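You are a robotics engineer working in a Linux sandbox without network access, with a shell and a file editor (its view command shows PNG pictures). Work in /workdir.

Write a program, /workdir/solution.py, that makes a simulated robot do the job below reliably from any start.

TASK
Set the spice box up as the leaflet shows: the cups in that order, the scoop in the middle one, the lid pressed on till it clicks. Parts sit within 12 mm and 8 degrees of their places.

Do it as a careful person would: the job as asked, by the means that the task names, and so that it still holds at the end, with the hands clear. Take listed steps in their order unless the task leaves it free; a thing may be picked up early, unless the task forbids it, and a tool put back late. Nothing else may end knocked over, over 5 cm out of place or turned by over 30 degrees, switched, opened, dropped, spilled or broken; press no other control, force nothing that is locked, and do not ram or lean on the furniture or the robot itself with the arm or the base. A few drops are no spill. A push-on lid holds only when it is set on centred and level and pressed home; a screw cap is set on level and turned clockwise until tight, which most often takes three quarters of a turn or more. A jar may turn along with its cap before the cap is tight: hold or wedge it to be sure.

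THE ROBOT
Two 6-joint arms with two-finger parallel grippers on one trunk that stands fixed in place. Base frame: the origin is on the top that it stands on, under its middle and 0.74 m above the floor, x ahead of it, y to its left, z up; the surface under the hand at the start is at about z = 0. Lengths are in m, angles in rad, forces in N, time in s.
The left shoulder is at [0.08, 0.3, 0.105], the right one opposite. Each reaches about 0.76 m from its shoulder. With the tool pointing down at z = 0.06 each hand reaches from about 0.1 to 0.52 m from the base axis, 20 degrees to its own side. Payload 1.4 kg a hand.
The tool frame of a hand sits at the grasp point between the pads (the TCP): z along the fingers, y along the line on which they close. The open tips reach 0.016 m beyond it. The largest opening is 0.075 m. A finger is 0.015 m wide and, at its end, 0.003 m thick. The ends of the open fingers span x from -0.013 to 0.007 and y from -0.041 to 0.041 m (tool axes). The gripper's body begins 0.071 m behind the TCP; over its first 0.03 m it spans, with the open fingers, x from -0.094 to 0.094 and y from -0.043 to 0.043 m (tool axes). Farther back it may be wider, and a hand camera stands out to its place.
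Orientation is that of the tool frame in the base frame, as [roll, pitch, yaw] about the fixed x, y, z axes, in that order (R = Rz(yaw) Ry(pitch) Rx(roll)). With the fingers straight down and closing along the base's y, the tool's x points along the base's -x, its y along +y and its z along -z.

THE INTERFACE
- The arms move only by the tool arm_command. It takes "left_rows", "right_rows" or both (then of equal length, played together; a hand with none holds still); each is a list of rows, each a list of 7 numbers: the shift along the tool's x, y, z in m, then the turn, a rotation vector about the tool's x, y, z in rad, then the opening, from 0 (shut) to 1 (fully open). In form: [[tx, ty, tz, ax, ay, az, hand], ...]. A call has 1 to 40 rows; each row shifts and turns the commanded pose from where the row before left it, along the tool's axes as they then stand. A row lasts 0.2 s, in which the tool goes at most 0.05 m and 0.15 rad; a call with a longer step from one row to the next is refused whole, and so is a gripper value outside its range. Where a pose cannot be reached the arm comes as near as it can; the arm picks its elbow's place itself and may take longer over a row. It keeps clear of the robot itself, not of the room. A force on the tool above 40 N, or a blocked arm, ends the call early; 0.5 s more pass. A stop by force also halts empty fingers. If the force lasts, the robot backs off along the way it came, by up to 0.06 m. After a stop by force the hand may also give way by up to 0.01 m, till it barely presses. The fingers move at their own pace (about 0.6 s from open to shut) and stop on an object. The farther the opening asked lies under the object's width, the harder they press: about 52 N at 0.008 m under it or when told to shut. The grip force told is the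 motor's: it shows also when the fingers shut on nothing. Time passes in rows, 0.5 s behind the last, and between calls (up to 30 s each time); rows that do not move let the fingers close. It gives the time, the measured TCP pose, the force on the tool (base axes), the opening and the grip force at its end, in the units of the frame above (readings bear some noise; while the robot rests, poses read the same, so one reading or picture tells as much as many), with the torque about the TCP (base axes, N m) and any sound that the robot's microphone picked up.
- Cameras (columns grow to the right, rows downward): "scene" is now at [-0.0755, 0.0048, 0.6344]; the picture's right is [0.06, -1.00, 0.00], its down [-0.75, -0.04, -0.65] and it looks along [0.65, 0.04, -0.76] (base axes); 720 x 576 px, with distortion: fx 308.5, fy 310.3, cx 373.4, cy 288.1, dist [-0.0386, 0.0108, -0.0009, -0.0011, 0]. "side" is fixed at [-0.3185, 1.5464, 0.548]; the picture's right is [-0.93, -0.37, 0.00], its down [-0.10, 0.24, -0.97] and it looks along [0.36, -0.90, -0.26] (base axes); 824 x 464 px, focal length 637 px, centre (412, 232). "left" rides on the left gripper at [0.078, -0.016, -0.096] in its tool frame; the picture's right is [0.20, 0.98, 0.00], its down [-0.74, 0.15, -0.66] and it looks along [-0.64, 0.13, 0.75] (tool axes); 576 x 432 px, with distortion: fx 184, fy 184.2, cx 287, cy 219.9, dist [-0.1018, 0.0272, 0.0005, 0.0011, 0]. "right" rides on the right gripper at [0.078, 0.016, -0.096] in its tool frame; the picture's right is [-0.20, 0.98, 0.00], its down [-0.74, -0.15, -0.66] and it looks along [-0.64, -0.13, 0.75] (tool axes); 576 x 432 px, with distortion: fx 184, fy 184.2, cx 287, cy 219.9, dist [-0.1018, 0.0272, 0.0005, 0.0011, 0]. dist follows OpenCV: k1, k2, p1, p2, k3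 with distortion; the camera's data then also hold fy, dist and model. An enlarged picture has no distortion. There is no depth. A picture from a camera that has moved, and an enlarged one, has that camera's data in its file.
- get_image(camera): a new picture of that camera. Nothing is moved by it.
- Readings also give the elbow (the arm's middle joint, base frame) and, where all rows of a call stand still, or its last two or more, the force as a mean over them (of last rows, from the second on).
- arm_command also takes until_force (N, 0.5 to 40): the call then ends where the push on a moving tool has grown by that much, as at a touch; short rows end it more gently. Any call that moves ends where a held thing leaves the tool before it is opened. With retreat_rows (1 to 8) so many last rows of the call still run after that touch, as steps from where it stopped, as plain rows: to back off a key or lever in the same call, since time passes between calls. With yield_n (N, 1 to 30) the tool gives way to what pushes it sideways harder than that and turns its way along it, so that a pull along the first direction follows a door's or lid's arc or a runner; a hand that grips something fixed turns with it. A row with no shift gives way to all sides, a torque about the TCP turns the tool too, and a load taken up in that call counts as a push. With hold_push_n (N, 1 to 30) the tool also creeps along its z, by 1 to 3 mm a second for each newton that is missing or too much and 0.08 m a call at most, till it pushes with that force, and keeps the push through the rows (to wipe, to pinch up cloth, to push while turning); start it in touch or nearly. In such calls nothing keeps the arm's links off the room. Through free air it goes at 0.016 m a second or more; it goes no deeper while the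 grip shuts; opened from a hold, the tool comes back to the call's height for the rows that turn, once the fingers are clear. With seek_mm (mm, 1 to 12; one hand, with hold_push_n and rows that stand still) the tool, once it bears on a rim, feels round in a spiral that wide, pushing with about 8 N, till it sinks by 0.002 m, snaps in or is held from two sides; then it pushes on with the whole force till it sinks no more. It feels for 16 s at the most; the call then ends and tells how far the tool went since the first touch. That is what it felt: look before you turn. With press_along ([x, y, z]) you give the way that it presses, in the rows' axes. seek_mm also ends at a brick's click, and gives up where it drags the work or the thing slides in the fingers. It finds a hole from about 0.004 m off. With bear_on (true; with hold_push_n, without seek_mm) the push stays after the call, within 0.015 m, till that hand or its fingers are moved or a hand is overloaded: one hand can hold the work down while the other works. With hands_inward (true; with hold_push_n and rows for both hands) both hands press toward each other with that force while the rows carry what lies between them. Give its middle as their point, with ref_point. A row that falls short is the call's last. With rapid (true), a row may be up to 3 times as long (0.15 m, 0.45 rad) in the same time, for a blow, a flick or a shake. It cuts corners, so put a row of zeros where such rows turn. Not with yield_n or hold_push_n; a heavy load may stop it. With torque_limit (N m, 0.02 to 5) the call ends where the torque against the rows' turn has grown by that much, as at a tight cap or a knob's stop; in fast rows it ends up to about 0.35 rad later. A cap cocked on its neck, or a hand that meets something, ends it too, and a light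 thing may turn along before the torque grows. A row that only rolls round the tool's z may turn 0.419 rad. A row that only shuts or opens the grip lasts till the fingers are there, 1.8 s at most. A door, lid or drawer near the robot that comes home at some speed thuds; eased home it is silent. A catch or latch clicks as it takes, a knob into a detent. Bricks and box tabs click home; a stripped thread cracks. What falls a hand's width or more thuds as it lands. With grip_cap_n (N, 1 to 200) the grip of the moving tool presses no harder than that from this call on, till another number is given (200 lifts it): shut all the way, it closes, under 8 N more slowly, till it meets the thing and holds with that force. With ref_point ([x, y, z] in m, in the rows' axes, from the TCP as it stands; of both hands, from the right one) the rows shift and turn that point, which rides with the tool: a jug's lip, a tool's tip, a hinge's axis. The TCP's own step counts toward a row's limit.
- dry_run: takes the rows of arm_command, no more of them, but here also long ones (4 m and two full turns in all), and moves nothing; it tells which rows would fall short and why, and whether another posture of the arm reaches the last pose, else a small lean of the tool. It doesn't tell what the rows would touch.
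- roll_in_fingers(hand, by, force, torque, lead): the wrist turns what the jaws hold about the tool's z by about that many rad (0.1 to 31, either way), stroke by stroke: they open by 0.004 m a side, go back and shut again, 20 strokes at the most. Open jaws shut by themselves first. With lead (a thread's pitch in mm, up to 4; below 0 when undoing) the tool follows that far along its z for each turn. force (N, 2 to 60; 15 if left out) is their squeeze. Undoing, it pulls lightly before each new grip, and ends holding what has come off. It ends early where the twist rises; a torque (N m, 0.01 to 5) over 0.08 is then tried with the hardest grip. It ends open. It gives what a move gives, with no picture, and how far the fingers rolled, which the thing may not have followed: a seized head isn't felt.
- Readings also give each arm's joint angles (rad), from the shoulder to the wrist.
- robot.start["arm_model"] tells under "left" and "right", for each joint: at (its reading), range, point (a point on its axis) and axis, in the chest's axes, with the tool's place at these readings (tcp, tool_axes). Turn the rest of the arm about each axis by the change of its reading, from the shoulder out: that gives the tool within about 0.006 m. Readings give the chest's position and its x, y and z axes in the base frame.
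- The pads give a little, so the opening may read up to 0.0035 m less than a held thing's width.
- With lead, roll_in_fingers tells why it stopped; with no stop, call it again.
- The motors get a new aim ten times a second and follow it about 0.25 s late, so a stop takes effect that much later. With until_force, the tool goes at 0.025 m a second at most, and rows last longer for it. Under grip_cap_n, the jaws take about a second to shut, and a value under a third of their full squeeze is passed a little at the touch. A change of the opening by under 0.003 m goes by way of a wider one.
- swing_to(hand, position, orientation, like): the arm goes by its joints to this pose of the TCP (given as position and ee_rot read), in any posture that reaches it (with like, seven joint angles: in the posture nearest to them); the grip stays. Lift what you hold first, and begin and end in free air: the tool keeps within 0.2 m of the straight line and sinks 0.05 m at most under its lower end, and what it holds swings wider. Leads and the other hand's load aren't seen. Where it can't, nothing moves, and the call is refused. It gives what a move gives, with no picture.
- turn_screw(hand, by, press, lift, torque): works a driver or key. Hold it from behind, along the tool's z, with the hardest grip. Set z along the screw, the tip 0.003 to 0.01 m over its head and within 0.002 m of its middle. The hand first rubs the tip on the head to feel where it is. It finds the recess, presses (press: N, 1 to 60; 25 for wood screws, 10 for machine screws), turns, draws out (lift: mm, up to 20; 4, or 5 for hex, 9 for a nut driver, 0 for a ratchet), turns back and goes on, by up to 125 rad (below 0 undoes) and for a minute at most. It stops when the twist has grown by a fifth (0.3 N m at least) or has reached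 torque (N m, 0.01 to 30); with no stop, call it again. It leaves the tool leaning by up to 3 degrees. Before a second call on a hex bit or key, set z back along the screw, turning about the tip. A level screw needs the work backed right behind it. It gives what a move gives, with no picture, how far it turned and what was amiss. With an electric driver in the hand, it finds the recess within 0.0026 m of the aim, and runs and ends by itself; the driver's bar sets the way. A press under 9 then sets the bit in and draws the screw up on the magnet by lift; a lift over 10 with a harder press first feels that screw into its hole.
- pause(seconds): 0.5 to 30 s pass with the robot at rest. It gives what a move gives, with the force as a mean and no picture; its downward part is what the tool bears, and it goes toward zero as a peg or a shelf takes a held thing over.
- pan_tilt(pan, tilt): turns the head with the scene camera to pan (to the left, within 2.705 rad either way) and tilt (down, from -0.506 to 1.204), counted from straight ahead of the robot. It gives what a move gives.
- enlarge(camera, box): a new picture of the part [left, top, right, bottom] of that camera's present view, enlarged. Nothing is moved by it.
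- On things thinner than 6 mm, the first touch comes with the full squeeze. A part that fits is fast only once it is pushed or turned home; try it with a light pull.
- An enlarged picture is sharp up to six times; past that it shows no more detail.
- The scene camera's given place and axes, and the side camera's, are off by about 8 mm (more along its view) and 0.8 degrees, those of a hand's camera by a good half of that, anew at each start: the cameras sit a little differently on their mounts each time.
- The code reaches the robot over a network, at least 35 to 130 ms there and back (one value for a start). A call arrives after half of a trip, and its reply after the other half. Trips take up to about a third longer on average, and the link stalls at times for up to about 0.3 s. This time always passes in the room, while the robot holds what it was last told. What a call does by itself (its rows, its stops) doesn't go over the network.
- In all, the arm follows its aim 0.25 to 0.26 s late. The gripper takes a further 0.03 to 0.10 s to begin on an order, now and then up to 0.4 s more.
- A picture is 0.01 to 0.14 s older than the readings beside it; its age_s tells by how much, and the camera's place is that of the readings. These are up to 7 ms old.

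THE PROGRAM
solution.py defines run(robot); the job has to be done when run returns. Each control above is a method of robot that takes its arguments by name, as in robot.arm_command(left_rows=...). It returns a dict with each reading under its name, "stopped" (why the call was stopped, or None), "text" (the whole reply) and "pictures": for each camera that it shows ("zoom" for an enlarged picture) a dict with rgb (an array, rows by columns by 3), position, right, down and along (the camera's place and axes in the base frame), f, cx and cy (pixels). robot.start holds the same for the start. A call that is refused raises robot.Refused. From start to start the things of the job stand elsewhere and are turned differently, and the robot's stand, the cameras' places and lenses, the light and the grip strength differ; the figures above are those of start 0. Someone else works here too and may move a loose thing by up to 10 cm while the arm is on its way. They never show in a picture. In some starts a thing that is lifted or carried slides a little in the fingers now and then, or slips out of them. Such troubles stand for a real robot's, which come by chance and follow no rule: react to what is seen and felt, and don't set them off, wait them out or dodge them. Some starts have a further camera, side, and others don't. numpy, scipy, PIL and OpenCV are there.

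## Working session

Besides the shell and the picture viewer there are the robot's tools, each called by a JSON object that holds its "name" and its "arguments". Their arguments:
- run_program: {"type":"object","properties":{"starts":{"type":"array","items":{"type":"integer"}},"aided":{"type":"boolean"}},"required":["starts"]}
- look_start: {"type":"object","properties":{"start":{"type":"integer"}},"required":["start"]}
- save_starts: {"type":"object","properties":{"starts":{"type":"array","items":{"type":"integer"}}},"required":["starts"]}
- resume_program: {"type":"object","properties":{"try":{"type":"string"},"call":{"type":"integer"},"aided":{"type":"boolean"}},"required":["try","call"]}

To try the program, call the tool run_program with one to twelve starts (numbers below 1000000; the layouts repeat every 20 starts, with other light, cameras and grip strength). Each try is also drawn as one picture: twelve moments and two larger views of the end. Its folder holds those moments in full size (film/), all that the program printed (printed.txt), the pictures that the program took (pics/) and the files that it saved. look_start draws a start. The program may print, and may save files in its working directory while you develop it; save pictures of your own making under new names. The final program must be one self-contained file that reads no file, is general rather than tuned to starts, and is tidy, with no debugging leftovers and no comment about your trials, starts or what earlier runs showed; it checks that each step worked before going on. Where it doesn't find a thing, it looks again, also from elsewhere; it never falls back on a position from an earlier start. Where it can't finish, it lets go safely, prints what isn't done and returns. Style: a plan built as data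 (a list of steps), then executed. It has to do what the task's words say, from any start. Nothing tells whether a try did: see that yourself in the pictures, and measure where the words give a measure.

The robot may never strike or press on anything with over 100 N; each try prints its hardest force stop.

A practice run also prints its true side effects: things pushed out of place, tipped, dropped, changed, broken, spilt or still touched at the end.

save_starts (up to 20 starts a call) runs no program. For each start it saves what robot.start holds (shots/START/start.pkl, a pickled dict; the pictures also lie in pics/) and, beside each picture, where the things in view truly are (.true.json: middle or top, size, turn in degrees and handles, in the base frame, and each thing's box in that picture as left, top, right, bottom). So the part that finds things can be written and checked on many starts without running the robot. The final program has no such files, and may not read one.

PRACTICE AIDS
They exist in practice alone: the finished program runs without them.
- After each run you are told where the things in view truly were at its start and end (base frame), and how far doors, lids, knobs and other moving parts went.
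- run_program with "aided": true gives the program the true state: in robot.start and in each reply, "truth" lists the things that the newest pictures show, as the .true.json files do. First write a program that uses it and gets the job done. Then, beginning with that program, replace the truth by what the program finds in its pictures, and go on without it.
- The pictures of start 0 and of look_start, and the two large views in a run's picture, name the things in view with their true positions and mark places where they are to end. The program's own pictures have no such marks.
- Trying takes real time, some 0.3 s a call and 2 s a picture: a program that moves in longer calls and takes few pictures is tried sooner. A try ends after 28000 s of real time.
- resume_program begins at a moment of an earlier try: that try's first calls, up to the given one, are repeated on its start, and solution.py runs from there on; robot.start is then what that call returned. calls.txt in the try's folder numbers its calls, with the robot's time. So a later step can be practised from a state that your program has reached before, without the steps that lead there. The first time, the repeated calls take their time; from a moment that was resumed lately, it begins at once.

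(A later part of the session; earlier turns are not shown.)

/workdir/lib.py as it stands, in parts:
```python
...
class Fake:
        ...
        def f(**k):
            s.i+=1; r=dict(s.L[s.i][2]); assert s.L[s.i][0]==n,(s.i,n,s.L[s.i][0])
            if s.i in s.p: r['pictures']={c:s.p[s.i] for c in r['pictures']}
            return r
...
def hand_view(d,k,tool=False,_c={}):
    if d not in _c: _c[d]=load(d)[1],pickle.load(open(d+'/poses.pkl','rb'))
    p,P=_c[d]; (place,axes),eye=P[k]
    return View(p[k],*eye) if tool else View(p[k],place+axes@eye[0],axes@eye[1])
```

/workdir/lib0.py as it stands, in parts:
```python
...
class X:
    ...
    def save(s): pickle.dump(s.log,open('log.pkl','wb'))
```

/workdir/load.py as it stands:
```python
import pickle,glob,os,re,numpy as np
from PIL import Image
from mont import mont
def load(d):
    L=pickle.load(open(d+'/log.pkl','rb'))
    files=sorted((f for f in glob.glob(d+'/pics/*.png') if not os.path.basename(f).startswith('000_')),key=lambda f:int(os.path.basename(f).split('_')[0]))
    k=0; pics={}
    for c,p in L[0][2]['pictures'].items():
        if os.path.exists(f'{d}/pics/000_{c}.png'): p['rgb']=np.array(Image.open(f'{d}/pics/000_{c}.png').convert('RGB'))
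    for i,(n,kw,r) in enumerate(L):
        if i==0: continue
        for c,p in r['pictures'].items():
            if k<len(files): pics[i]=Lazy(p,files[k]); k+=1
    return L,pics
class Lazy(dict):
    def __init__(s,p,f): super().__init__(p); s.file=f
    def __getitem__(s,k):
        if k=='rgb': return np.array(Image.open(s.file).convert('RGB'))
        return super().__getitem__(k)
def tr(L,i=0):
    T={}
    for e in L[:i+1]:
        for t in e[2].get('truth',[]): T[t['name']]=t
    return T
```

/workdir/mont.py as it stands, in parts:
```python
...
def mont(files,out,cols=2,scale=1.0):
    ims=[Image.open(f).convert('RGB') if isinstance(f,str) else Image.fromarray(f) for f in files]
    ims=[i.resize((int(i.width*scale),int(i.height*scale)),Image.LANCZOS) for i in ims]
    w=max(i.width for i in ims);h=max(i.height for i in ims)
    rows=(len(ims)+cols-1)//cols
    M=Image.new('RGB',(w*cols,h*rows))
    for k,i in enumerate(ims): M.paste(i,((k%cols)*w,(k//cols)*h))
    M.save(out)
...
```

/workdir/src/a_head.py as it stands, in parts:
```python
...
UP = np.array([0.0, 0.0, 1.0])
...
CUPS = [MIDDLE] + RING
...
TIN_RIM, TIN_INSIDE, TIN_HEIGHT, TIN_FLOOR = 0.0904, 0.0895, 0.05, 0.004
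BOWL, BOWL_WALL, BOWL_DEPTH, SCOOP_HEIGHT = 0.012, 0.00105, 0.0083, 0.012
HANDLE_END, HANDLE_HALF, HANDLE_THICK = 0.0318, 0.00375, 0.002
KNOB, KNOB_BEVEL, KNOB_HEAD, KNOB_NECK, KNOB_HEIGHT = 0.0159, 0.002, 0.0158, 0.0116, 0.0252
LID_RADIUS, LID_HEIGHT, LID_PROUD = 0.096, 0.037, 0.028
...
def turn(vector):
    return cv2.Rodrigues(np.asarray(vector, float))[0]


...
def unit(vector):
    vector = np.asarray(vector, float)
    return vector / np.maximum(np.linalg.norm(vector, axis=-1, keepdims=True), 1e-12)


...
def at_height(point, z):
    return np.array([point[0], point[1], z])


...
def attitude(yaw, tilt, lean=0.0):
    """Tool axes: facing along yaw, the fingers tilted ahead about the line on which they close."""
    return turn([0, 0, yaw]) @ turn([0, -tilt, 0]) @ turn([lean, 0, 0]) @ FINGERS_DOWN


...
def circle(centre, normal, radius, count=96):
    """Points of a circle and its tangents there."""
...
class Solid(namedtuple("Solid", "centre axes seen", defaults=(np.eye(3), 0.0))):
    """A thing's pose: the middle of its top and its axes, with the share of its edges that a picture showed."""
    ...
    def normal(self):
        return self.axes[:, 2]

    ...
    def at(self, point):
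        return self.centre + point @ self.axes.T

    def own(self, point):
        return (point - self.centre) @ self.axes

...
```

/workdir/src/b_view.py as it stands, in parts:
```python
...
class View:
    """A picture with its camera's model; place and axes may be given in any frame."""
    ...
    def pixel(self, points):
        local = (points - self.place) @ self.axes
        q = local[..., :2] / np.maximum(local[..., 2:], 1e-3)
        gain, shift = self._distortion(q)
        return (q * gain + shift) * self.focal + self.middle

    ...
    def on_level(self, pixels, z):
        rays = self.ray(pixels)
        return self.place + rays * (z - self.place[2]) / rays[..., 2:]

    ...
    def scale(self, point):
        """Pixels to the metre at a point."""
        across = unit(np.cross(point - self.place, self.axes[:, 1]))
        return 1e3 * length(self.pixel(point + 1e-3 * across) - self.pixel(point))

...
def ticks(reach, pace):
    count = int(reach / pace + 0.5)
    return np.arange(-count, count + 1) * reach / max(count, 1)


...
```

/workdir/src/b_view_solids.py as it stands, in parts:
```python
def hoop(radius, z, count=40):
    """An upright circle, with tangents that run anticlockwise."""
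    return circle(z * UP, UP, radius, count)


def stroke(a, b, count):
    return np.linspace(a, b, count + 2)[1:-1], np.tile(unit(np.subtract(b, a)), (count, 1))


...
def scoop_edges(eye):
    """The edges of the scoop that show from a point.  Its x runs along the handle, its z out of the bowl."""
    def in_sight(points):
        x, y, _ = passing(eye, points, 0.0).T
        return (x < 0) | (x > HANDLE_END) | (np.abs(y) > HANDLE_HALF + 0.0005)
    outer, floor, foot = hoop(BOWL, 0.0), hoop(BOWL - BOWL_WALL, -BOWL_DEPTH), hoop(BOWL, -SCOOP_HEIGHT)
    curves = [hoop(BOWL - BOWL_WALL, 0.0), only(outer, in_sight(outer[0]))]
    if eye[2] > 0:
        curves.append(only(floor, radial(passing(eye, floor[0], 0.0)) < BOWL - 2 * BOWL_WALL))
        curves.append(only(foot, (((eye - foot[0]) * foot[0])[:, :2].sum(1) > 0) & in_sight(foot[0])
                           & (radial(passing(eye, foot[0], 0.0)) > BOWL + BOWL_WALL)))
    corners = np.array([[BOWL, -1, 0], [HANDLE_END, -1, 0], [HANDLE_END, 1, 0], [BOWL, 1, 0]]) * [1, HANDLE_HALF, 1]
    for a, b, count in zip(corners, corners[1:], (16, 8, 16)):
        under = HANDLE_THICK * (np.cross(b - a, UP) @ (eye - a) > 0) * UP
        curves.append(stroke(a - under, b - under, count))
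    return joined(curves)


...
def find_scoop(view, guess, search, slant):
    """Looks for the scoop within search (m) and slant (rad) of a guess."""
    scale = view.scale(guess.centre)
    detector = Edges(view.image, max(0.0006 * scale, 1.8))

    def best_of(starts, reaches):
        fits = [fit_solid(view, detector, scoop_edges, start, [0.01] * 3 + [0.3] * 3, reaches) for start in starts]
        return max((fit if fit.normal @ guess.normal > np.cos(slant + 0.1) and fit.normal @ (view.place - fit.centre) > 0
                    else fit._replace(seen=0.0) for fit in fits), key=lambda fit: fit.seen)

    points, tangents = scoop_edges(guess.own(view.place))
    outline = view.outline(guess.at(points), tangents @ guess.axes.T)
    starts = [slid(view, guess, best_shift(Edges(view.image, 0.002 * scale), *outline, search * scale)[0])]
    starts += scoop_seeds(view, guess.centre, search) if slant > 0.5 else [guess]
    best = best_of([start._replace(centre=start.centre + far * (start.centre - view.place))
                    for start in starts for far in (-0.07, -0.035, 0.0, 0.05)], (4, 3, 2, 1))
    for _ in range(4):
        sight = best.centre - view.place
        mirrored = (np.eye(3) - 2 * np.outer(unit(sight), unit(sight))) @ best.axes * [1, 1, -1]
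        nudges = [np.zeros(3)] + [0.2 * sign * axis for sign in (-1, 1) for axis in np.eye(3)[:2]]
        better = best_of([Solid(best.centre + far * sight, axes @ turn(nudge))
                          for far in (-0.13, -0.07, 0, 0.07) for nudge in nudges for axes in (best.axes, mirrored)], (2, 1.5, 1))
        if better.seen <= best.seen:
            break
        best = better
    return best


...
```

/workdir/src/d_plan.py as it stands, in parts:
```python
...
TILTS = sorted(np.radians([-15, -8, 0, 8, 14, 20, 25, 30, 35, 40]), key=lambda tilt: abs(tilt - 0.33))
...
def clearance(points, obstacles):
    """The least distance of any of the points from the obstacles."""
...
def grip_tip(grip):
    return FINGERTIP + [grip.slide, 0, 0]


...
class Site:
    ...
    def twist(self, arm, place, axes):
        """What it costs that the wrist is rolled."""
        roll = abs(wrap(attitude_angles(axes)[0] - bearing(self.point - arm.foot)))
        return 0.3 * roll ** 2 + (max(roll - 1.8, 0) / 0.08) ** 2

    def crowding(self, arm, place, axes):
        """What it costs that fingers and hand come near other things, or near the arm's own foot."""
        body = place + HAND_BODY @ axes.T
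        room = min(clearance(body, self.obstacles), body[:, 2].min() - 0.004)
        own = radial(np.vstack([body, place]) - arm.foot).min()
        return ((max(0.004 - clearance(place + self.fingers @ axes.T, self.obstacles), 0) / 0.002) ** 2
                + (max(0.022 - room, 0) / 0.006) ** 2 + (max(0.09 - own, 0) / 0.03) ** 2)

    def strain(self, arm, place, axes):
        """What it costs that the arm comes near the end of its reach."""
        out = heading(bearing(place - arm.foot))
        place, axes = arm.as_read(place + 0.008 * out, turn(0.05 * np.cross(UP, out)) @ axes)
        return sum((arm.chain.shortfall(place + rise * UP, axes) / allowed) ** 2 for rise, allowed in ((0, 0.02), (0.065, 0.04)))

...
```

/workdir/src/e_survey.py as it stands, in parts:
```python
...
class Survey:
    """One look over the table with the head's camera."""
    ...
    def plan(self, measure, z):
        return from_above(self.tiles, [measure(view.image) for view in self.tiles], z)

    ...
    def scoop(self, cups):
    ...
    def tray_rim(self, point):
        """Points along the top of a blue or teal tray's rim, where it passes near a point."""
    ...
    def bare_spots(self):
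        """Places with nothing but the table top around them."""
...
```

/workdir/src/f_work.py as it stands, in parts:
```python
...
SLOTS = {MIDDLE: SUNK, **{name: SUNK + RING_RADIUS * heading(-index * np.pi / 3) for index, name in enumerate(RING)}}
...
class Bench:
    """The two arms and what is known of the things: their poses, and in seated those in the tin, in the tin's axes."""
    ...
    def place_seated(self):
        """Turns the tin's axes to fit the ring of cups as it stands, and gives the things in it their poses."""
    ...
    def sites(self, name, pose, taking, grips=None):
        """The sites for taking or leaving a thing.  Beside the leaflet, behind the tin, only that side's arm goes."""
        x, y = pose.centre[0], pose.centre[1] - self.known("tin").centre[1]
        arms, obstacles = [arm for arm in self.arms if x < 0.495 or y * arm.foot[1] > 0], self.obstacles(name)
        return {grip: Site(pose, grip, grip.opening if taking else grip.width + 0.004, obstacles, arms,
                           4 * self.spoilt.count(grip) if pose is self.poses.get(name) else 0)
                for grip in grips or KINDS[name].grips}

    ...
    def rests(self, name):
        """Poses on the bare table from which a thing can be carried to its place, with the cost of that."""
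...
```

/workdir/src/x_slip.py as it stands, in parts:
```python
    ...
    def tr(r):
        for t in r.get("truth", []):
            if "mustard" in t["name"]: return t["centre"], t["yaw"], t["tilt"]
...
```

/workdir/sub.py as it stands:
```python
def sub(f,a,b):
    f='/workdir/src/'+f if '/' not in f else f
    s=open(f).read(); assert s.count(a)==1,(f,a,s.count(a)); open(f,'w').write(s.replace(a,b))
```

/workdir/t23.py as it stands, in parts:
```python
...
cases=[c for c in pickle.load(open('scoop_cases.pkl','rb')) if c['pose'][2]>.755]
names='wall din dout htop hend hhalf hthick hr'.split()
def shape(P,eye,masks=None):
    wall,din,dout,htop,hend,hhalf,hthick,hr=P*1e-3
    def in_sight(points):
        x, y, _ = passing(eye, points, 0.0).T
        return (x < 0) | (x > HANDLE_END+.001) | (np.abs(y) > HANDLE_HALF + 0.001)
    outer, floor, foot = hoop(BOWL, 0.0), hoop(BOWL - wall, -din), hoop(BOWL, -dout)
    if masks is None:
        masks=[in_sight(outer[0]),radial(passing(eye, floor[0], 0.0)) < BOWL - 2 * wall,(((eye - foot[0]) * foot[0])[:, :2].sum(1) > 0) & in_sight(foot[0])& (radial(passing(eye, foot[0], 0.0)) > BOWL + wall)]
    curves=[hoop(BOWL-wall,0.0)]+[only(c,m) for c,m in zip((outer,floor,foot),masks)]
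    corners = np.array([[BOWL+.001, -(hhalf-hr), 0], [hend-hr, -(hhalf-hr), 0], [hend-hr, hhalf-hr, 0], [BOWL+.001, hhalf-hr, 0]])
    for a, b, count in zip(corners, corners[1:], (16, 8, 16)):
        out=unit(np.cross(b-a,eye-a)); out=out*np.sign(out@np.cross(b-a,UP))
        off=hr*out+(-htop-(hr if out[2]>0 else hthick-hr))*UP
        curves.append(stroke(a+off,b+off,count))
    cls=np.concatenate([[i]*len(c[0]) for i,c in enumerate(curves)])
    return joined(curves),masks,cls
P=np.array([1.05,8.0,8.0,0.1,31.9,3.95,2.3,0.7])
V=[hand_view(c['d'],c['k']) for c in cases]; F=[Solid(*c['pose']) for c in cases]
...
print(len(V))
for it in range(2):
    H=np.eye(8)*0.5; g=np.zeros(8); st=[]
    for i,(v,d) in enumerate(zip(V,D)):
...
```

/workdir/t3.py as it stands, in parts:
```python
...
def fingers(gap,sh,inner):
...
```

```bash
cd /workdir && sed -i "s/names='wall din dout htop hend hhalf hthick hr'/names='wall din dout htop hend hhalf hthick hr tin tout'/; s/wall,din,dout,htop,hend,hhalf,hthick,hr=P\*1e-3/wall,din,dout,htop,hend,hhalf,hthick,hr,ti,to=P*1e-3/; s/hoop(BOWL - wall, -din), hoop(BOWL, -dout)/hoop(BOWL - wall-ti, -din), hoop(BOWL-to, -dout)/; s/0.1,31.9,3.95,2.3,0.7\]/0.1,31.9,3.9,2.3,0.7,.3,.5]/; s/np.eye(8)/np.eye(10)/g; s/np.zeros(8)/np.zeros(10)/; s/:8/:10/g; s/8:/10:/g; s/range(2):/range(5):/" t23.py; python t23.py | sed 's/np.float64//g' | head -6
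```

```text
39
{'wall': (1.05), 'din': (7.44), 'dout': (8.07), 'htop': (0.05), 'hend': (31.9), 'hhalf': (3.89), 'hthick': (2.42), 'hr': (0.77), 'tin': (0.47), 'tout': (0.58)} [0.91 0.93 0.93 0.68 0.75 0.8  0.85 0.74]
{'wall': (1.05), 'din': (7.52), 'dout': (8.07), 'htop': (0.02), 'hend': (31.89), 'hhalf': (3.89), 'hthick': (2.49), 'hr': (0.83), 'tin': (0.44), 'tout': (0.57)} [0.93 0.93 0.92 0.87 0.75 0.81 0.88 0.74]
{'wall': (1.05), 'din': (7.5), 'dout': (8.07), 'htop': (0.01), 'hend': (31.89), 'hhalf': (3.89), 'hthick': (2.49), 'hr': (0.83), 'tin': (0.45), 'tout': (0.57)} [0.93 0.93 0.93 0.87 0.75 0.81 0.87 0.74]
{'wall': (1.05), 'din': (7.51), 'dout': (8.07), 'htop': (0.02), 'hend': (31.89), 'hhalf': (3.89), 'hthick': (2.48), 'hr': (0.82), 'tin': (0.45), 'tout': (0.57)} [0.93 0.93 0.93 0.87 0.75 0.81 0.87 0.74]
{'wall': (1.05), 'din': (7.51), 'dout': (8.07), 'htop': (0.0), 'hend': (31.89), 'hhalf': (3.89), 'hthick': (2.51), 'hr': (0.85), 'tin': (0.45), 'tout': (0.57)} [0.93 0.93 0.93 0.87 0.75 0.81 0.88 0.74]
```

```bash
cd /workdir && python - <<'E'
from sub import sub
sub('a_head.py','''BOWL, BOWL_WALL, BOWL_DEPTH, SCOOP_HEIGHT = 0.012, 0.00105, 0.0083, 0.012
HANDLE_END, HANDLE_HALF, HANDLE_THICK = 0.0318, 0.00375, 0.002
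''','''BOWL, BOWL_WALL, BOWL_TAPER, BOWL_DEPTH, BOWL_FOOT, SCOOP_HEIGHT = 0.012, 0.00105, 0.0005, 0.0075, 0.0081, 0.012
HANDLE_END, HANDLE_HALF, HANDLE_THICK, HANDLE_BEVEL = 0.0319, 0.0039, 0.0025, 0.00085
''')
sub('b_view_solids.py','''    outer, floor, foot = hoop(BOWL, 0.0), hoop(BOWL - BOWL_WALL, -BOWL_DEPTH), hoop(BOWL, -SCOOP_HEIGHT)
''','''    outer, foot = hoop(BOWL, 0.0), hoop(BOWL - BOWL_TAPER, -BOWL_FOOT)
    floor = hoop(BOWL - BOWL_WALL - BOWL_TAPER, -BOWL_DEPTH)
''')
sub('b_view_solids.py','''    corners = np.array([[BOWL, -1, 0], [HANDLE_END, -1, 0], [HANDLE_END, 1, 0], [BOWL, 1, 0]]) * [1, HANDLE_HALF, 1]
    for a, b, count in zip(corners, corners[1:], (16, 8, 16)):
        under = HANDLE_THICK * (np.cross(b - a, UP) @ (eye - a) > 0) * UP
        curves.append(stroke(a - under, b - under, count))
''','''    root, end, half = BOWL + BOWL_WALL, HANDLE_END - HANDLE_BEVEL, HANDLE_HALF - HANDLE_BEVEL
    corners = np.array([[root, -half, 0], [end, -half, 0], [end, half, 0], [root, half, 0]])
    for a, b, count in zip(corners, corners[1:], (16, 8, 16)):
        out = unit(np.cross(b - a, eye - a)) * np.sign(eye[2])
        edge = HANDLE_BEVEL * out - (HANDLE_BEVEL if out[2] > 0 else HANDLE_THICK - HANDLE_BEVEL) * UP
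        curves.append(stroke(a + edge, b + edge, count))
''')
E
cat > t24.py <<'E'
from lib import *
import time,sys
cases=pickle.load(open('scoop_cases.pkl','rb'))[int(sys.argv[1])::2]
rng=np.random.default_rng(0)
for c in cases:
    v=hand_view(c['d'],c['k']); t=c['t']; z=t['centre'][2]+.006
    g=Solid(v.on_level(v.size/2,z),turn(np.radians(t['yaw'])*UP))
    t0=time.time(); f=find_scoop(v,g,0.03,1.3); t1=time.time()-t0
    res=[]
    for far in (-.07,-.035,.035,.07):
        g=Solid(f.centre+far*(f.centre-v.place)+rng.normal(0,.002,3),f.axes@turn(rng.normal(0,.04,3)))
        t0=time.time(); h=find_scoop(v,g,0.012,.15); t2=time.time()-t0; res.append((round(h.centre[2]*1e3),round(float(h.seen),2)))
    print(c['d'][5:],c['k'],'F' if c['first'] else 'n','%.2f z %.1f true %.0f yaw %.0f/%.0f t %.0f/%.0f'%(f.seen,f.centre[2]*1e3,z*1e3,np.degrees(f.yaw),t['yaw'],np.degrees(f.slant),t['tilt']),'%.1fs %.1fs'%(t1,t2),sorted(set(res)))
E
export OMP_NUM_THREADS=1 OPENBLAS_NUM_THREADS=1; python t24.py 0 > /tmp/a0.txt & python t24.py 1 > /tmp/a1.txt; wait; cat /tmp/a0.txt /tmp/a1.txt | sort | cut -c1-150
```

```text
014_start3 54 F 0.87 z 12.0 true 12 yaw 155/155 t 1/0 2.7s 2.1s [(12, 0.9), (12, 0.92), (12, 0.94)]
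014_start3 56 n 0.89 z 12.3 true 12 yaw 155/155 t 1/0 2.5s 1.1s [(12, 0.89), (12, 0.9), (12, 0.91), (12, 0.92)]
014_start3 79 F 0.89 z 45.6 true 45 yaw -91/-92 t 0/0 6.0s 1.5s [(46, 0.87)]
014_start5 54 F 0.91 z 13.1 true 16 yaw -127/-126 t 1/0 1.9s 1.4s [(13, 0.91), (13, 0.92)]
014_start5 56 n 0.92 z 13.8 true 16 yaw -126/-126 t 0/0 2.2s 1.2s [(14, 0.93), (14, 0.94)]
014_start5 58 n 0.93 z 13.9 true 16 yaw -126/-126 t 0/0 6.7s 1.7s [(14, 0.94)]
014_start5 60 n 0.95 z 13.5 true 16 yaw -126/-126 t 0/0 2.4s 1.2s [(14, 0.95)]
014_start5 81 F 0.92 z 45.1 true 45 yaw -95/-95 t 0/0 2.8s 0.6s [(45, 0.92), (45, 0.93)]
015_start0 1149 F 0.97 z 18.0 true 14 yaw 95/94 t 56/57 2.2s 1.5s [(18, 0.96), (18, 0.97), (18, 0.98)]
015_start0 1151 n 0.98 z 17.9 true 14 yaw 95/94 t 56/57 1.9s 1.0s [(18, 0.98)]
015_start0 1153 n 0.98 z 17.7 true 14 yaw 95/94 t 56/57 1.9s 1.2s [(18, 0.97)]
015_start0 1189 F 0.96 z 17.1 true 12 yaw -133/-133 t 1/0 3.8s 0.6s [(17, 0.94), (17, 0.95), (17, 0.97)]
015_start0 1191 n 0.98 z 16.9 true 12 yaw -133/-133 t 0/0 2.3s 0.6s [(17, 0.98)]
015_start0 1209 F 0.95 z 46.0 true 45 yaw -90/-90 t 0/0 3.4s 0.7s [(46, 0.93), (46, 0.94), (46, 0.95)]
015_start0 740 F 0.98 z 17.6 true 14 yaw 95/94 t 56/57 1.9s 0.6s [(18, 0.96), (18, 0.98)]
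015_start0 742 n 0.99 z 17.8 true 14 yaw 95/94 t 56/57 2.2s 1.0s [(18, 0.99), (18, 1.0)]
015_start0 744 n 0.97 z 17.8 true 14 yaw 95/94 t 56/57 2.4s 1.3s [(18, 0.97)]
015_start1 258 F 0.96 z 13.0 true 14 yaw 52/52 t 5/5 2.3s 2.2s [(13, 0.97)]
015_start1 260 n 0.93 z 12.7 true 14 yaw 51/52 t 5/5 2.2s 1.0s [(13, 0.94), (13, 0.95)]
015_start1 372 F 0.92 z 12.5 true 14 yaw 52/51 t 5/5 2.8s 1.7s [(12, 0.91), (12, 0.92), (13, 0.94)]
015_start1 374 n 0.97 z 12.6 true 14 yaw 50/51 t 5/5 2.3s 1.1s [(13, 0.98)]
015_start1 499 F 0.88 z 11.6 true 14 yaw 50/51 t 5/5 2.0s 0.9s [(12, 0.9), (12, 0.91)]
015_start1 501 n 0.94 z 12.8 true 14 yaw 50/51 t 5/5 2.2s 0.9s [(13, 0.94)]
015_start1 652 F 0.95 z 12.6 true 14 yaw 51/51 t 5/5 1.6s 1.4s [(13, 0.97)]
015_start1 654 n 0.91 z 12.4 true 14 yaw 50/51 t 5/5 3.4s 0.4s [(12, 0.93), (12, 0.94)]
015_start2 683 F 0.95 z 12.7 true 12 yaw 8/8 t 1/0 1.6s 1.0s [(13, 0.94), (13, 0.95)]
015_start2 685 n 0.97 z 14.1 true 12 yaw 8/8 t 1/0 1.8s 0.8s [(14, 0.98)]
015_start2 687 n 0.95 z 14.7 true 12 yaw 8/8 t 1/0 2.1s 1.0s [(15, 0.97), (15, 0.98)]
015_start2 704 F 0.78 z 45.0 true 45 yaw -86/-86 t 0/0 1.7s 0.4s [(45, 0.74), (45, 0.78), (45, 0.81)]
015_start2 717 F 0.85 z 44.7 true 45 yaw -88/-86 t 0/0 1.7s 0.5s [(45, 0.87), (45, 0.89), (45, 0.9)]
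015_start2 719 n 0.83 z 44.3 true 45 yaw -86/-86 t 0/0 2.0s 1.0s [(44, 0.75), (44, 0.85), (44, 0.86), (44, 0.87)]
015_start2 733 F 0.80 z 45.2 true 45 yaw -86/-86 t 0/0 3.1s 1.2s [(45, 0.79), (45, 0.8)]
015_start4 240 F 0.95 z 14.8 true 12 yaw -110/-110 t 0/0 2.3s 0.5s [(15, 0.93), (15, 0.95)]
015_start4 242 n 0.78 z 15.2 true 12 yaw -110/-110 t 0/0 2.4s 2.1s [(15, 0.81), (15, 0.82)]
015_start4 244 n 0.79 z 15.8 true 12 yaw -110/-110 t 0/0 3.1s 1.9s [(16, 0.78), (16, 0.79), (16, 0.8)]
015_start4 246 n 0.79 z 15.4 true 12 yaw -110/-110 t 0/0 2.7s 0.6s [(15, 0.8), (15, 0.82), (15, 0.83)]
015_start4 263 F 0.75 z 44.5 true 45 yaw -96/-94 t 0/0 2.6s 2.3s [(44, 0.73), (44, 0.74), (44, 0.75), (44, 0.76)]
015_start9 229 F 0.91 z 11.3 true 12 yaw 107/105 t 2/0 2.4s 2.4s [(11, 0.84), (11, 0.91), (11, 0.95)]
015_start9 231 n 0.86 z 10.8 true 12 yaw 107/105 t 2/0 3.5s 1.3s [(11, 0.87), (11, 0.92)]
015_start9 233 n 0.87 z 10.9 true 12 yaw 107/105 t 2/0 3.8s 1.2s [(11, 0.87), (11, 0.88), (11, 0.93)]
015_start9 388 F 0.88 z 11.3 true 12 yaw 95/92 t 0/0 3.1s 1.4s [(11, 0.88)]
015_start9 390 n 0.95 z 11.6 true 12 yaw 95/92 t 0/0 2.8s 1.0s [(12, 0.82), (12, 0.83), (12, 0.97), (12, 0.98)]
015_start9 392 n 0.96 z 11.7 true 12 yaw 95/92 t 0/0 3.6s 2.0s [(12, 0.81), (12, 0.82), (12, 0.96), (12, 0.98)]
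015_start9 435 F 0.84 z 15.9 true 12 yaw -0/-2 t 2/0 1.7s 1.0s [(15, 0.89), (16, 0.85)]
015_start9 437 n 0.98 z 16.2 true 12 yaw -2/-2 t 1/0 3.3s 1.3s [(16, 0.98)]
015_start9 439 n 0.98 z 16.4 true 12 yaw -2/-2 t 1/0 2.5s 0.5s [(16, 0.98), (16, 0.99)]
015_start9 455 F 0.80 z 44.7 true 45 yaw -87/-88 t 0/0 3.3s 0.5s [(45, 0.8), (45, 0.81), (45, 0.82), (45, 0.84)]
018_start1 394 F 0.97 z 12.1 true 14 yaw 50/52 t 4/5 3.5s 0.8s [(12, 0.86), (12, 0.87), (12, 0.95), (12, 0.96)]
018_start1 396 n 0.88 z 11.9 true 14 yaw 50/52 t 4/5 3.1s 0.9s [(12, 0.88), (12, 0.89), (12, 0.93)]
018_start1 398 n 0.87 z 12.1 true 14 yaw 50/52 t 4/5 3.2s 1.2s [(12, 0.89), (12, 0.93)]
018_start1 536 F 0.98 z 12.3 true 14 yaw 50/52 t 4/5 2.9s 1.1s [(12, 0.88), (12, 0.95), (12, 0.96), (12, 0.97)]
018_start1 538 n 0.86 z 12.1 true 14 yaw 50/52 t 4/5 2.6s 1.5s [(12, 0.8), (12, 0.85), (12, 0.89), (12, 0.94)]
018_start1 540 n 0.87 z 12.3 true 14 yaw 50/52 t 4/5 3.7s 0.6s [(12, 0.87), (12, 0.88), (12, 0.92), (12, 0.94)]
018_start6 301 F 0.72 z 12.6 true 12 yaw 94/82 t 1/0 4.2s 2.1s [(13, 0.74), (13, 0.75), (13, 0.76)]
018_start6 303 n 0.72 z 12.5 true 12 yaw 82/82 t 0/0 3.2s 1.6s [(13, 0.72), (13, 0.74), (13, 0.75)]
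018_start6 305 n 0.70 z 12.3 true 12 yaw 82/82 t 1/0 3.1s 1.4s [(12, 0.69), (12, 0.7), (12, 0.71), (12, 0.73)]
018_start6 307 n 0.74 z 12.1 true 12 yaw 82/82 t 1/0 2.5s 2.1s [(12, 0.73), (12, 0.74), (12, 0.76), (12, 0.77)]
018_start6 309 n 0.58 z 12.2 true 12 yaw 101/82 t 0/0 3.3s 0.6s [(12, 0.58), (12, 0.59), (12, 0.61)]
018_start6 323 F 0.91 z 14.3 true 12 yaw -179/-178 t 1/0 2.5s 1.5s [(14, 0.9), (14, 0.92), (14, 0.97)]
018_start6 325 n 0.89 z 14.2 true 12 yaw -179/-178 t 1/0 2.4s 1.0s [(14, 0.88), (14, 0.89)]
018_start6 341 F 0.98 z 45.3 true 45 yaw -92/-91 t 0/0 4.3s 0.9s [(45, 0.93), (45, 0.97), (45, 0.98), (45, 0.99)]
018_start7 506 F 0.95 z 22.3 true 24 yaw 95/93 t 1/0 2.7s 1.0s [(22, 0.96)]
018_start7 508 n 0.71 z 22.4 true 24 yaw 95/93 t 1/0 2.0s 1.2s [(22, 0.65), (22, 0.71), (22, 0.72)]
018_start7 510 n 0.69 z 22.3 true 24 yaw 97/93 t 1/0 2.4s 0.8s [(22, 0.69), (22, 0.7), (22, 0.72), (22, 0.73)]
```

```bash
cd /workdir && cat > t22.py <<'E'
from lib import *
cases=pickle.load(open('scoop_cases.pkl','rb'))
out=[]
for c in cases:
    if (c['d'][5:],c['k']) not in [('018_start6',301),('018_start6',309),('018_start7',510),('015_start4',244),('015_start4',263),('018_start6',305)]: continue
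    v=hand_view(c['d'],c['k']); t=c['t']; z=t['centre'][2]+.006
    f=find_scoop(v,Solid(v.on_level(v.size/2,z),turn(np.radians(t['yaw'])*UP)),0.03,1.3); print(c['d'],c['k'],f.seen,np.degrees(f.yaw),t['yaw'])
    S=6; im=cv2.resize(v.image.astype(np.uint8),None,fx=S,fy=S,interpolation=cv2.INTER_CUBIC)
    pts,_=scoop_edges(f.own(v.place))
    for q in v.pixel(f.at(pts)): cv2.circle(im,tuple(int(x) for x in (q+.5)*S),3,(255,0,255),-1)
    cc=(v.pixel(f.at(np.array([.008,0,-.004])))*S).astype(int); h=int(v.scale(f.centre)*.026*S)
    out.append(cv2.resize(cv2.getRectSubPix(im,(2*h,2*h),tuple(map(float,cc))),(500,500),interpolation=cv2.INTER_AREA))
Image.fromarray(np.vstack([np.hstack(out[:3]),np.hstack(out[3:])])).save('m.png')
E
python t22.py
```

```text
runs/015_start4 244 0.7866297 -109.80729046032612 -110.0
runs/015_start4 263 0.7514334 -95.53109632407634 -94.0
runs/018_start6 301 0.7197848 94.47685684180503 82.0
runs/018_start6 305 0.6970586 81.85988293629104 82.0
runs/018_start6 309 0.58216476 100.78856090936817 82.0
runs/018_start7 510 0.6864692 96.54915919264756 93.0
```

View /workdir/m.png

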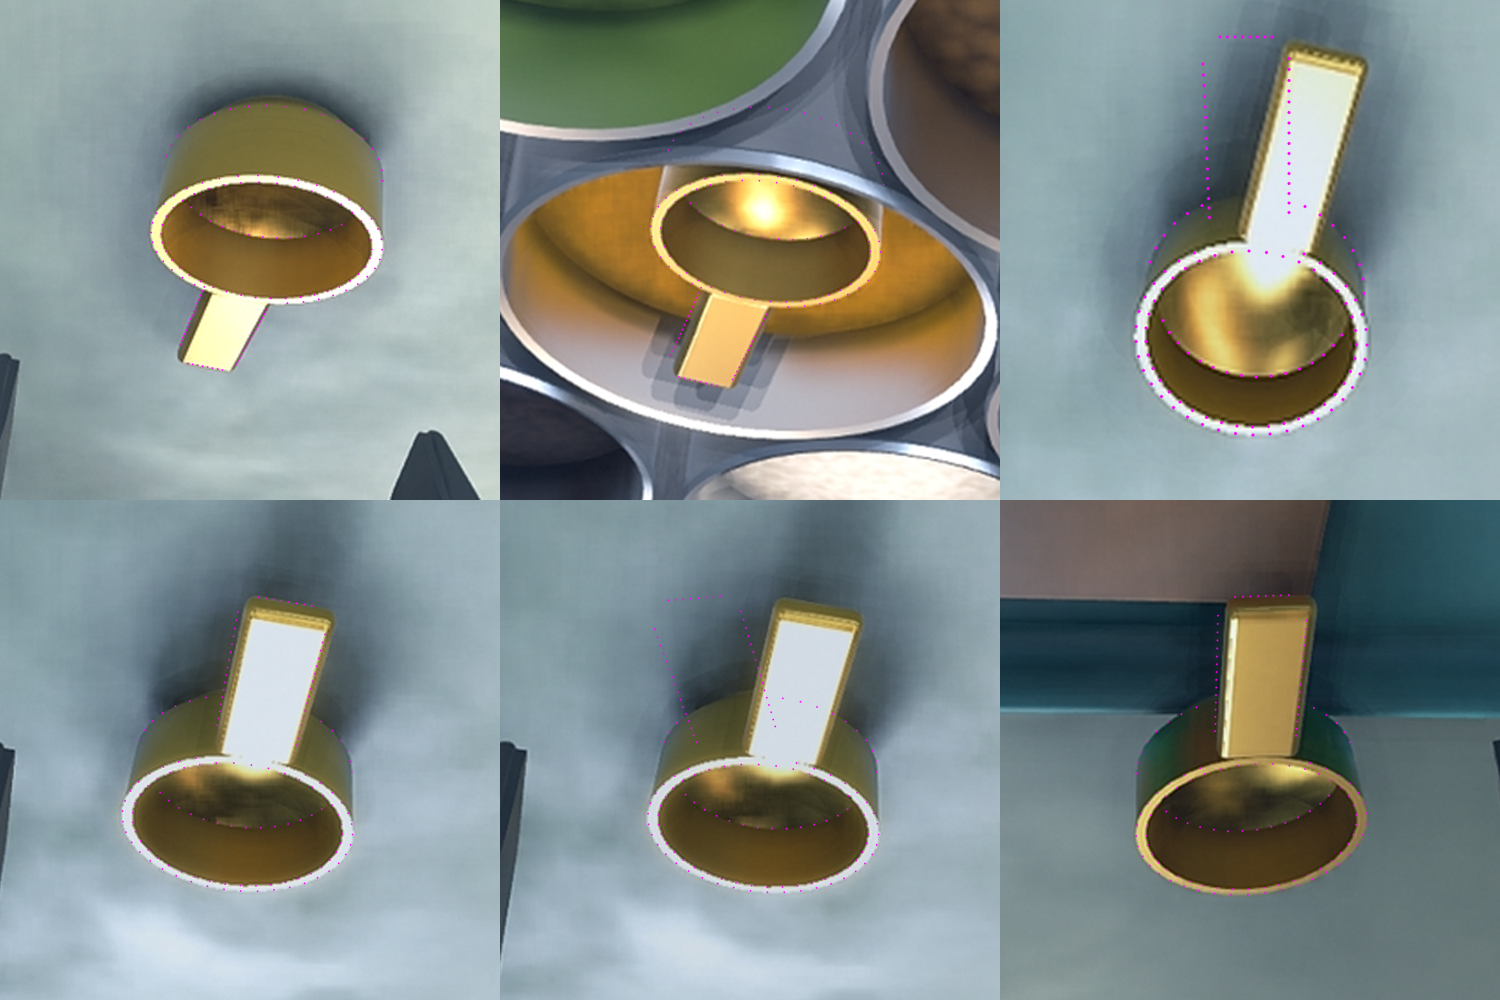

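```bash
cd /workdir && python - <<'E'
from sub import sub
sub('b_view_solids.py','''        better = best_of([Solid(best.centre + far * sight, axes @ turn(nudge))
                          for far in (-0.13, -0.07, 0, 0.07) for nudge in nudges for axes in (best.axes, mirrored)], (2, 1.5, 1))
''','''        starts = [Solid(best.centre + far * sight, axes @ turn(nudge))
                  for far in (-0.13, -0.07, 0, 0.07) for nudge in nudges for axes in (best.axes, mirrored)]
        starts += [best._replace(axes=best.axes @ turn(angle * UP)) for angle in ticks(0.4, 0.05)]
        better = best_of(starts, (2, 1.5, 1))
''')
E
python t22.py
cat > t25.py <<'E'
from lib import *
import time,sys
def bench_at(d,k=None):
    """Bench with all cups seated, from the first survey of a run"""
    L,p=load('runs/'+d); k=[i for i,e in enumerate(L) if e[0]=='get_image'][0]
    f=Fake(L,p); b=Bench(f); f.i=k-1; S=Survey(f)
    ks=[i for i in range(k+7,k+40) if L[i][0]=='enlarge' and L[i][1]['camera']=='scene' and L[i+1][0]!='enlarge'][0]
    v=View(p[ks]); S.zoom=lambda c,r: v
    sc=S.scoop([]).get('scoop'); T=tr(L,k)
    b.tray_rim=S.tray_rim(sc.centre); b.spots=S.bare_spots()
    b.poses={'scoop':sc,'tin':Solid(at_height(T['round spice tin']['centre'],.05)),'lid':Solid(at_height(T['spice tin lid']['centre'],.041))}
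    b.seated={n:Solid(SLOTS[n]) for n in CUPS}; b.place_seated(); b.parked={a:1.9 for a in b.arms}
    for a in b.arms: a.is_clear=lambda place,axes: True
    return b,S
if __name__=='__main__':
  ims=[]
  for d in sys.argv[1:]:
    b,S=bench_at(d); sc=b.poses['scoop']
    print(d,sc.centre,np.degrees([sc.yaw,sc.slant]),'rests',[(round(c,1),p.centre[:2].round(2),round(np.degrees(p.yaw))) for c,p in b.rests('scoop')][:4],'spots',[s[:2].round(2) for s in b.spots])
    for g,site in b.sites('scoop',sc,True).items():
        best=None
        for arm in site.arms:
            for tilt in TILTS:
                axes=attitude(site.yaws[0],tilt); pl=site.point-axes@grip_tip(g)
                cs=[site.cost,site.twist(arm,pl,axes),site.crowding(arm,pl,axes),site.strain(arm,pl,axes)]
                if best is None or sum(cs)<best[0]: best=(sum(cs),arm.side,round(np.degrees(tilt)),np.round(cs,1),round(clearance(pl+site.fingers@axes.T,site.obstacles)*1e3,1))
        if best[0]<40: print('   ',g.width,round(np.degrees(g.facing)),g.slide,best[1:])
    im=np.clip(S.plan(lambda i:i,.012),0,255).astype(np.uint8).copy()
    for q in b.tray_rim: im[int(round(q[0]*1000)),int(round((q[1]+.76)*1000))]=(255,0,255)
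    s=sc.centre; x,y=int(s[0]*1000),int((s[1]+.76)*1000)
    ims.append(cv2.resize(im[x-60:x+60,y-60:y+60][::-1,::-1],None,fx=3,fy=3))
  mont(ims,'m.png',4,1)
E
python t25.py 018_start1 018_start18 018_start7 015_start0 2>&1 | cut -c1-400
```

```text
runs/015_start4 244 0.7866297 -109.80729046032612 -110.0
runs/015_start4 263 0.7514334 -95.53109632407634 -94.0
runs/018_start6 301 0.8400432 82.22438913192968 82.0
runs/018_start6 305 0.6970586 81.85988293629104 82.0
runs/018_start6 309 0.71852076 81.94397915092355 82.0
runs/018_start7 510 0.7312389 94.65457286863865 93.0
  survey scoop 0.954882 [ 0.2338 -0.3262 -0.0058]
018_start1 [ 0.2234 -0.316   0.014 ] [52.071   5.8349] rests [(np.float64(0.1), array([0.43, 0.06]), -30), (np.float64(0.2), array([0.43, 0.06]), -60), (np.float64(0.3), array([0.43, 0.06]), 0), (np.float64(0.4), array([0.43, 0.06]), -90)] spots [array([ 0.16, -0.25]), array([ 0.17, -0.16]), array([ 0.17, -0.21]), array([0.43, 0.06]), array([0.19, 0.08]), array([ 0.16, -0.12]), array([ 0.31, -0.04
    0.0075 180 0 ('right', 0, array([ 0. , 30.6,  7.3,  0. ]), np.float64(-1.4))
    0.0075 0 0 ('right', -15, array([0. , 0.2, 5.7, 0. ]), np.float64(-0.8))
    0.024 180 0 ('right', -8, array([ 0. , 19. ,  7.1,  0. ]), np.float64(-1.3))
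    0.024 180 -0.004 ('right', 0, array([ 0. , 19. ,  7.1,  0. ]), np.float64(-1.3))
    0.024 180 0.004 ('right', 0, array([ 0. , 19. ,  7.5,  0. ]), np.float64(-1.5))
    0.024 0 0 ('right', 14, array([0. , 0.3, 7.1, 0. ]), np.float64(-1.3))
    0.024 0 -0.004 ('right', 0, array([0. , 0.3, 7.5, 0. ]), np.float64(-1.5))
    0.024 0 0.004 ('right', 0, array([0. , 0.3, 7.1, 0. ]), np.float64(-1.3))
    0.024 45 0 ('right', 25, array([0.1, 1. , 6.8, 0. ]), np.float64(-1.2))
    0.024 45 -0.004 ('right', 25, array([0.1, 1. , 5.9, 0.1]), np.float64(-0.9))
    0.024 45 0.004 ('right', 25, array([0.1, 1. , 7.1, 0. ]), np.float64(-1.3))
    0.024 -45 0 ('right', 8, array([0.1, 0. , 2.5, 0. ]), np.float64(1.9))
    0.024 -45 -0.004 ('right', 0, array([0.1, 0. , 1.5, 0. ]), np.float64(2.4))
    0.024 -45 0.004 ('right', 35, array([0.1, 0. , 4.3, 0. ]), np.float64(2.4))
    0.024 -135 0 ('right', -15, array([0.1, 0.5, 7. , 0. ]), np.float64(-1.3))
    0.024 -135 -0.004 ('right', -8, array([0.1, 0.5, 7.4, 0. ]), np.float64(-1.5))
    0.024 -135 0.004 ('right', -15, array([0.1, 0.5, 6.2, 0. ]), np.float64(-1.0))
    0.044 -90 0 ('right', -15, array([0.2, 0.1, 4.8, 0. ]), np.float64(-0.4))
  survey scoop 0.9525677 [ 0.1868 -0.4187  0.0225]
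018_start18 [ 0.1908 -0.4245  0.014 ] [83.4654 40.7078] rests [] spots [array([0.12, 0.01]), array([ 0.12, -0.03]), array([ 0.12, -0.15]), array([ 0.28, -0.08]), array([0.12, 0.05]), array([ 0.15, -0.18]), array([ 0.12, -0.11]), array([ 0.12, -0.07])]
    0.0075 180 0 ('right', 20, array([5.5, 0.3, 7.5, 0. ]), np.float64(-1.5))
    0.0075 0 0 ('right', 0, array([ 5.5, 18.3,  7.5,  0. ]), np.float64(-1.5))
    0.024 180 0 ('right', 30, array([5.5, 0.3, 2. , 0. ]), np.float64(1.2))
    0.024 180 -0.004 ('right', 30, array([5.5, 0.3, 0.7, 0. ]), np.float64(2.3))
    0.024 180 0.004 ('right', 30, array([5.5, 0.3, 2.5, 0. ]), np.float64(0.8))
    0.024 0 0 ('right', -15, array([ 5.5, 28.7,  2.3,  0. ]), np.float64(1.0))
    0.024 0 -0.004 ('right', -15, array([ 5.5, 28.7,  3. ,  0. ]), np.float64(0.6))
    0.024 0 0.004 ('right', -15, array([ 5.5, 28.7,  0.7,  0. ]), np.float64(2.4))
    0.024 -45 0 ('right', 35, array([7.6, 0.6, 6.7, 0. ]), np.float64(-1.2))
    0.024 -45 -0.004 ('right', 35, array([7.6, 0.6, 6.4, 0. ]), np.float64(-1.1))
    0.024 -45 0.004 ('right', 14, array([7.6, 0.6, 6.8, 0. ]), np.float64(-1.2))
    0.024 135 0 ('right', -15, array([7.6, 0.9, 7. , 0. ]), np.float64(-1.3))
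    0.024 135 -0.004 ('right', -15, array([7.6, 0.9, 6.8, 0. ]), np.float64(-1.2))
    0.024 135 0.004 ('right', 20, array([7.6, 0.9, 7.2, 0. ]), np.float64(-1.3))
    0.024 -135 0 ('right', -15, array([0.4, 0. , 7.3, 0. ]), np.float64(-1.4))
    0.024 -135 -0.004 ('right', -15, array([0.4, 0. , 7. , 0. ]), np.float64(-1.3))
    0.024 -135 0.004 ('right', 0, array([0.4, 0. , 6.7, 0. ]), np.float64(-1.2))
    0.044 -90 0 ('right', -8, array([2. , 0.1, 6.7, 0. ]), np.float64(-1.2))
  survey scoop 0.8787133 [ 0.3032 -0.336   0.0093]
018_start7 [ 0.3002 -0.3334  0.014 ] [92.6561  0.1635] rests [] spots [array([ 0.15, -0.12]), array([ 0.12, -0.09]), array([ 0.17, -0.16]), array([ 0.17, -0.2 ]), array([ 0.17, -0.26]), array([0.38, 0.07]), array([ 0.18, -0.09]), array([ 0.12, -0.15]), array([ 0.18, -0.3 ])]
    0.0075 180 0 ('right', 8, array([0. , 0.6, 7.3, 0. ]), np.float64(-1.4))
    0.0075 0 0 ('right', 8, array([0. , 0.8, 7.3, 0. ]), np.float64(-1.4))
    0.024 180 0 ('right', 20, array([0. , 0.6, 6.4, 0. ]), np.float64(-1.1))
    0.024 180 -0.004 ('right', -15, array([0. , 0.6, 6.8, 0. ]), np.float64(-1.2))
    0.024 180 0.004 ('right', -15, array([0. , 0.6, 0.5, 0. ]), np.float64(2.6))
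    0.024 0 0 ('right', 30, array([0. , 0.9, 5.1, 0. ]), np.float64(-0.5))
    0.024 0 -0.004 ('right', 30, array([0. , 0.9, 1.2, 0. ]), np.float64(1.8))
    0.024 0 0.004 ('right', 30, array([0. , 0.9, 4. , 0. ]), np.float64(0.0))
    0.024 -45 0 ('right', 0, array([0. , 0.3, 7.4, 0. ]), np.float64(-1.4))
    0.024 -45 -0.004 ('right', 30, array([0. , 0.3, 7.4, 0. ]), np.float64(-1.4))
    0.024 -45 0.004 ('right', 14, array([0. , 0.3, 7.2, 0. ]), np.float64(-1.4))
    0.024 135 0 ('right', 0, array([ 0. , 23. ,  7.4,  0. ]), np.float64(-1.4))
    0.024 135 -0.004 ('right', -8, array([ 0. , 23. ,  7.2,  0. ]), np.float64(-1.4))
    0.024 135 0.004 ('right', -8, array([ 0. , 23. ,  7.5,  0. ]), np.float64(-1.5))
    0.024 -135 0 ('right', 20, array([0. , 0.1, 6.7, 0. ]), np.float64(-1.2))
    0.024 -135 -0.004 ('right', -15, array([0. , 0.1, 6.7, 0. ]), np.float64(-1.2))
    0.024 -135 0.004 ('right', 35, array([0. , 0.1, 5.5, 0. ]), np.float64(-0.7))
    0.044 -90 0 ('right', 20, array([0. , 0. , 6.5, 0. ]), np.float64(-1.1))
  survey scoop 0.95940244 [ 0.1993 -0.2996  0.0247]
015_start0 [ 0.2041 -0.3049  0.014 ] [94.4763 56.1043] rests [(np.float64(0.2), array([ 0.21, -0.08]), -60), (np.float64(0.2), array([ 0.2 , -0.12]), -60), (np.float64(0.2), array([ 0.21, -0.08]), -90), (np.float64(0.2), array([ 0.21, -0.08]), -120)] spots [array([ 0.14, -0.06]), array([ 0.15, -0.02]), array([0.16, 0.02]), array([ 0.17, -0.09]), array([0.14, 0.06]), array([ 0.13, -0.1 ]), array([ 
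    0.0075 180 0 ('right', 25, array([12.6,  0.8,  2.4,  0. ]), np.float64(0.9))
    0.0075 0 0 ('right', -15, array([12.6,  0.7,  2.4,  0. ]), np.float64(0.9))
    0.024 180 0 ('right', -15, array([12.6,  0.6,  1.5,  0. ]), np.float64(1.6))
    0.024 180 -0.004 ('right', -15, array([12.6,  0.6,  1.8,  0. ]), np.float64(1.3))
    0.024 180 0.004 ('right', -15, array([12.6,  0.6,  1.2,  0. ]), np.float64(1.8))
    0.024 0 0 ('right', 25, array([12.6,  0.8,  1.4,  0. ]), np.float64(1.6))
    0.024 0 -0.004 ('right', 25, array([12.6,  0.8,  1.3,  0. ]), np.float64(1.8))
    0.024 0 0.004 ('right', 30, array([12.6,  0.8,  1.6,  0. ]), np.float64(1.4))
    0.024 -45 0 ('right', -15, array([11.8,  0.2,  7.5,  0. ]), np.float64(-1.4))
    0.024 -45 -0.004 ('right', -15, array([11.8,  0.2,  7.7,  0. ]), np.float64(-1.4))
    0.024 -45 0.004 ('right', -15, array([11.8,  0.2,  7.7,  0. ]), np.float64(-1.5))
    0.024 -135 0 ('right', -15, array([1.9, 0.1, 7.8, 0. ]), np.float64(-1.4))
    0.024 -135 -0.004 ('right', -15, array([1.9, 0.1, 8.2, 0. ]), np.float64(-1.4))
    0.024 -135 0.004 ('right', -15, array([1.9, 0.1, 7.9, 0. ]), np.float64(-1.4))
    0.044 -90 0 ('right', 35, array([1.4, 0. , 6.7, 0. ]), np.float64(2.9))
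```

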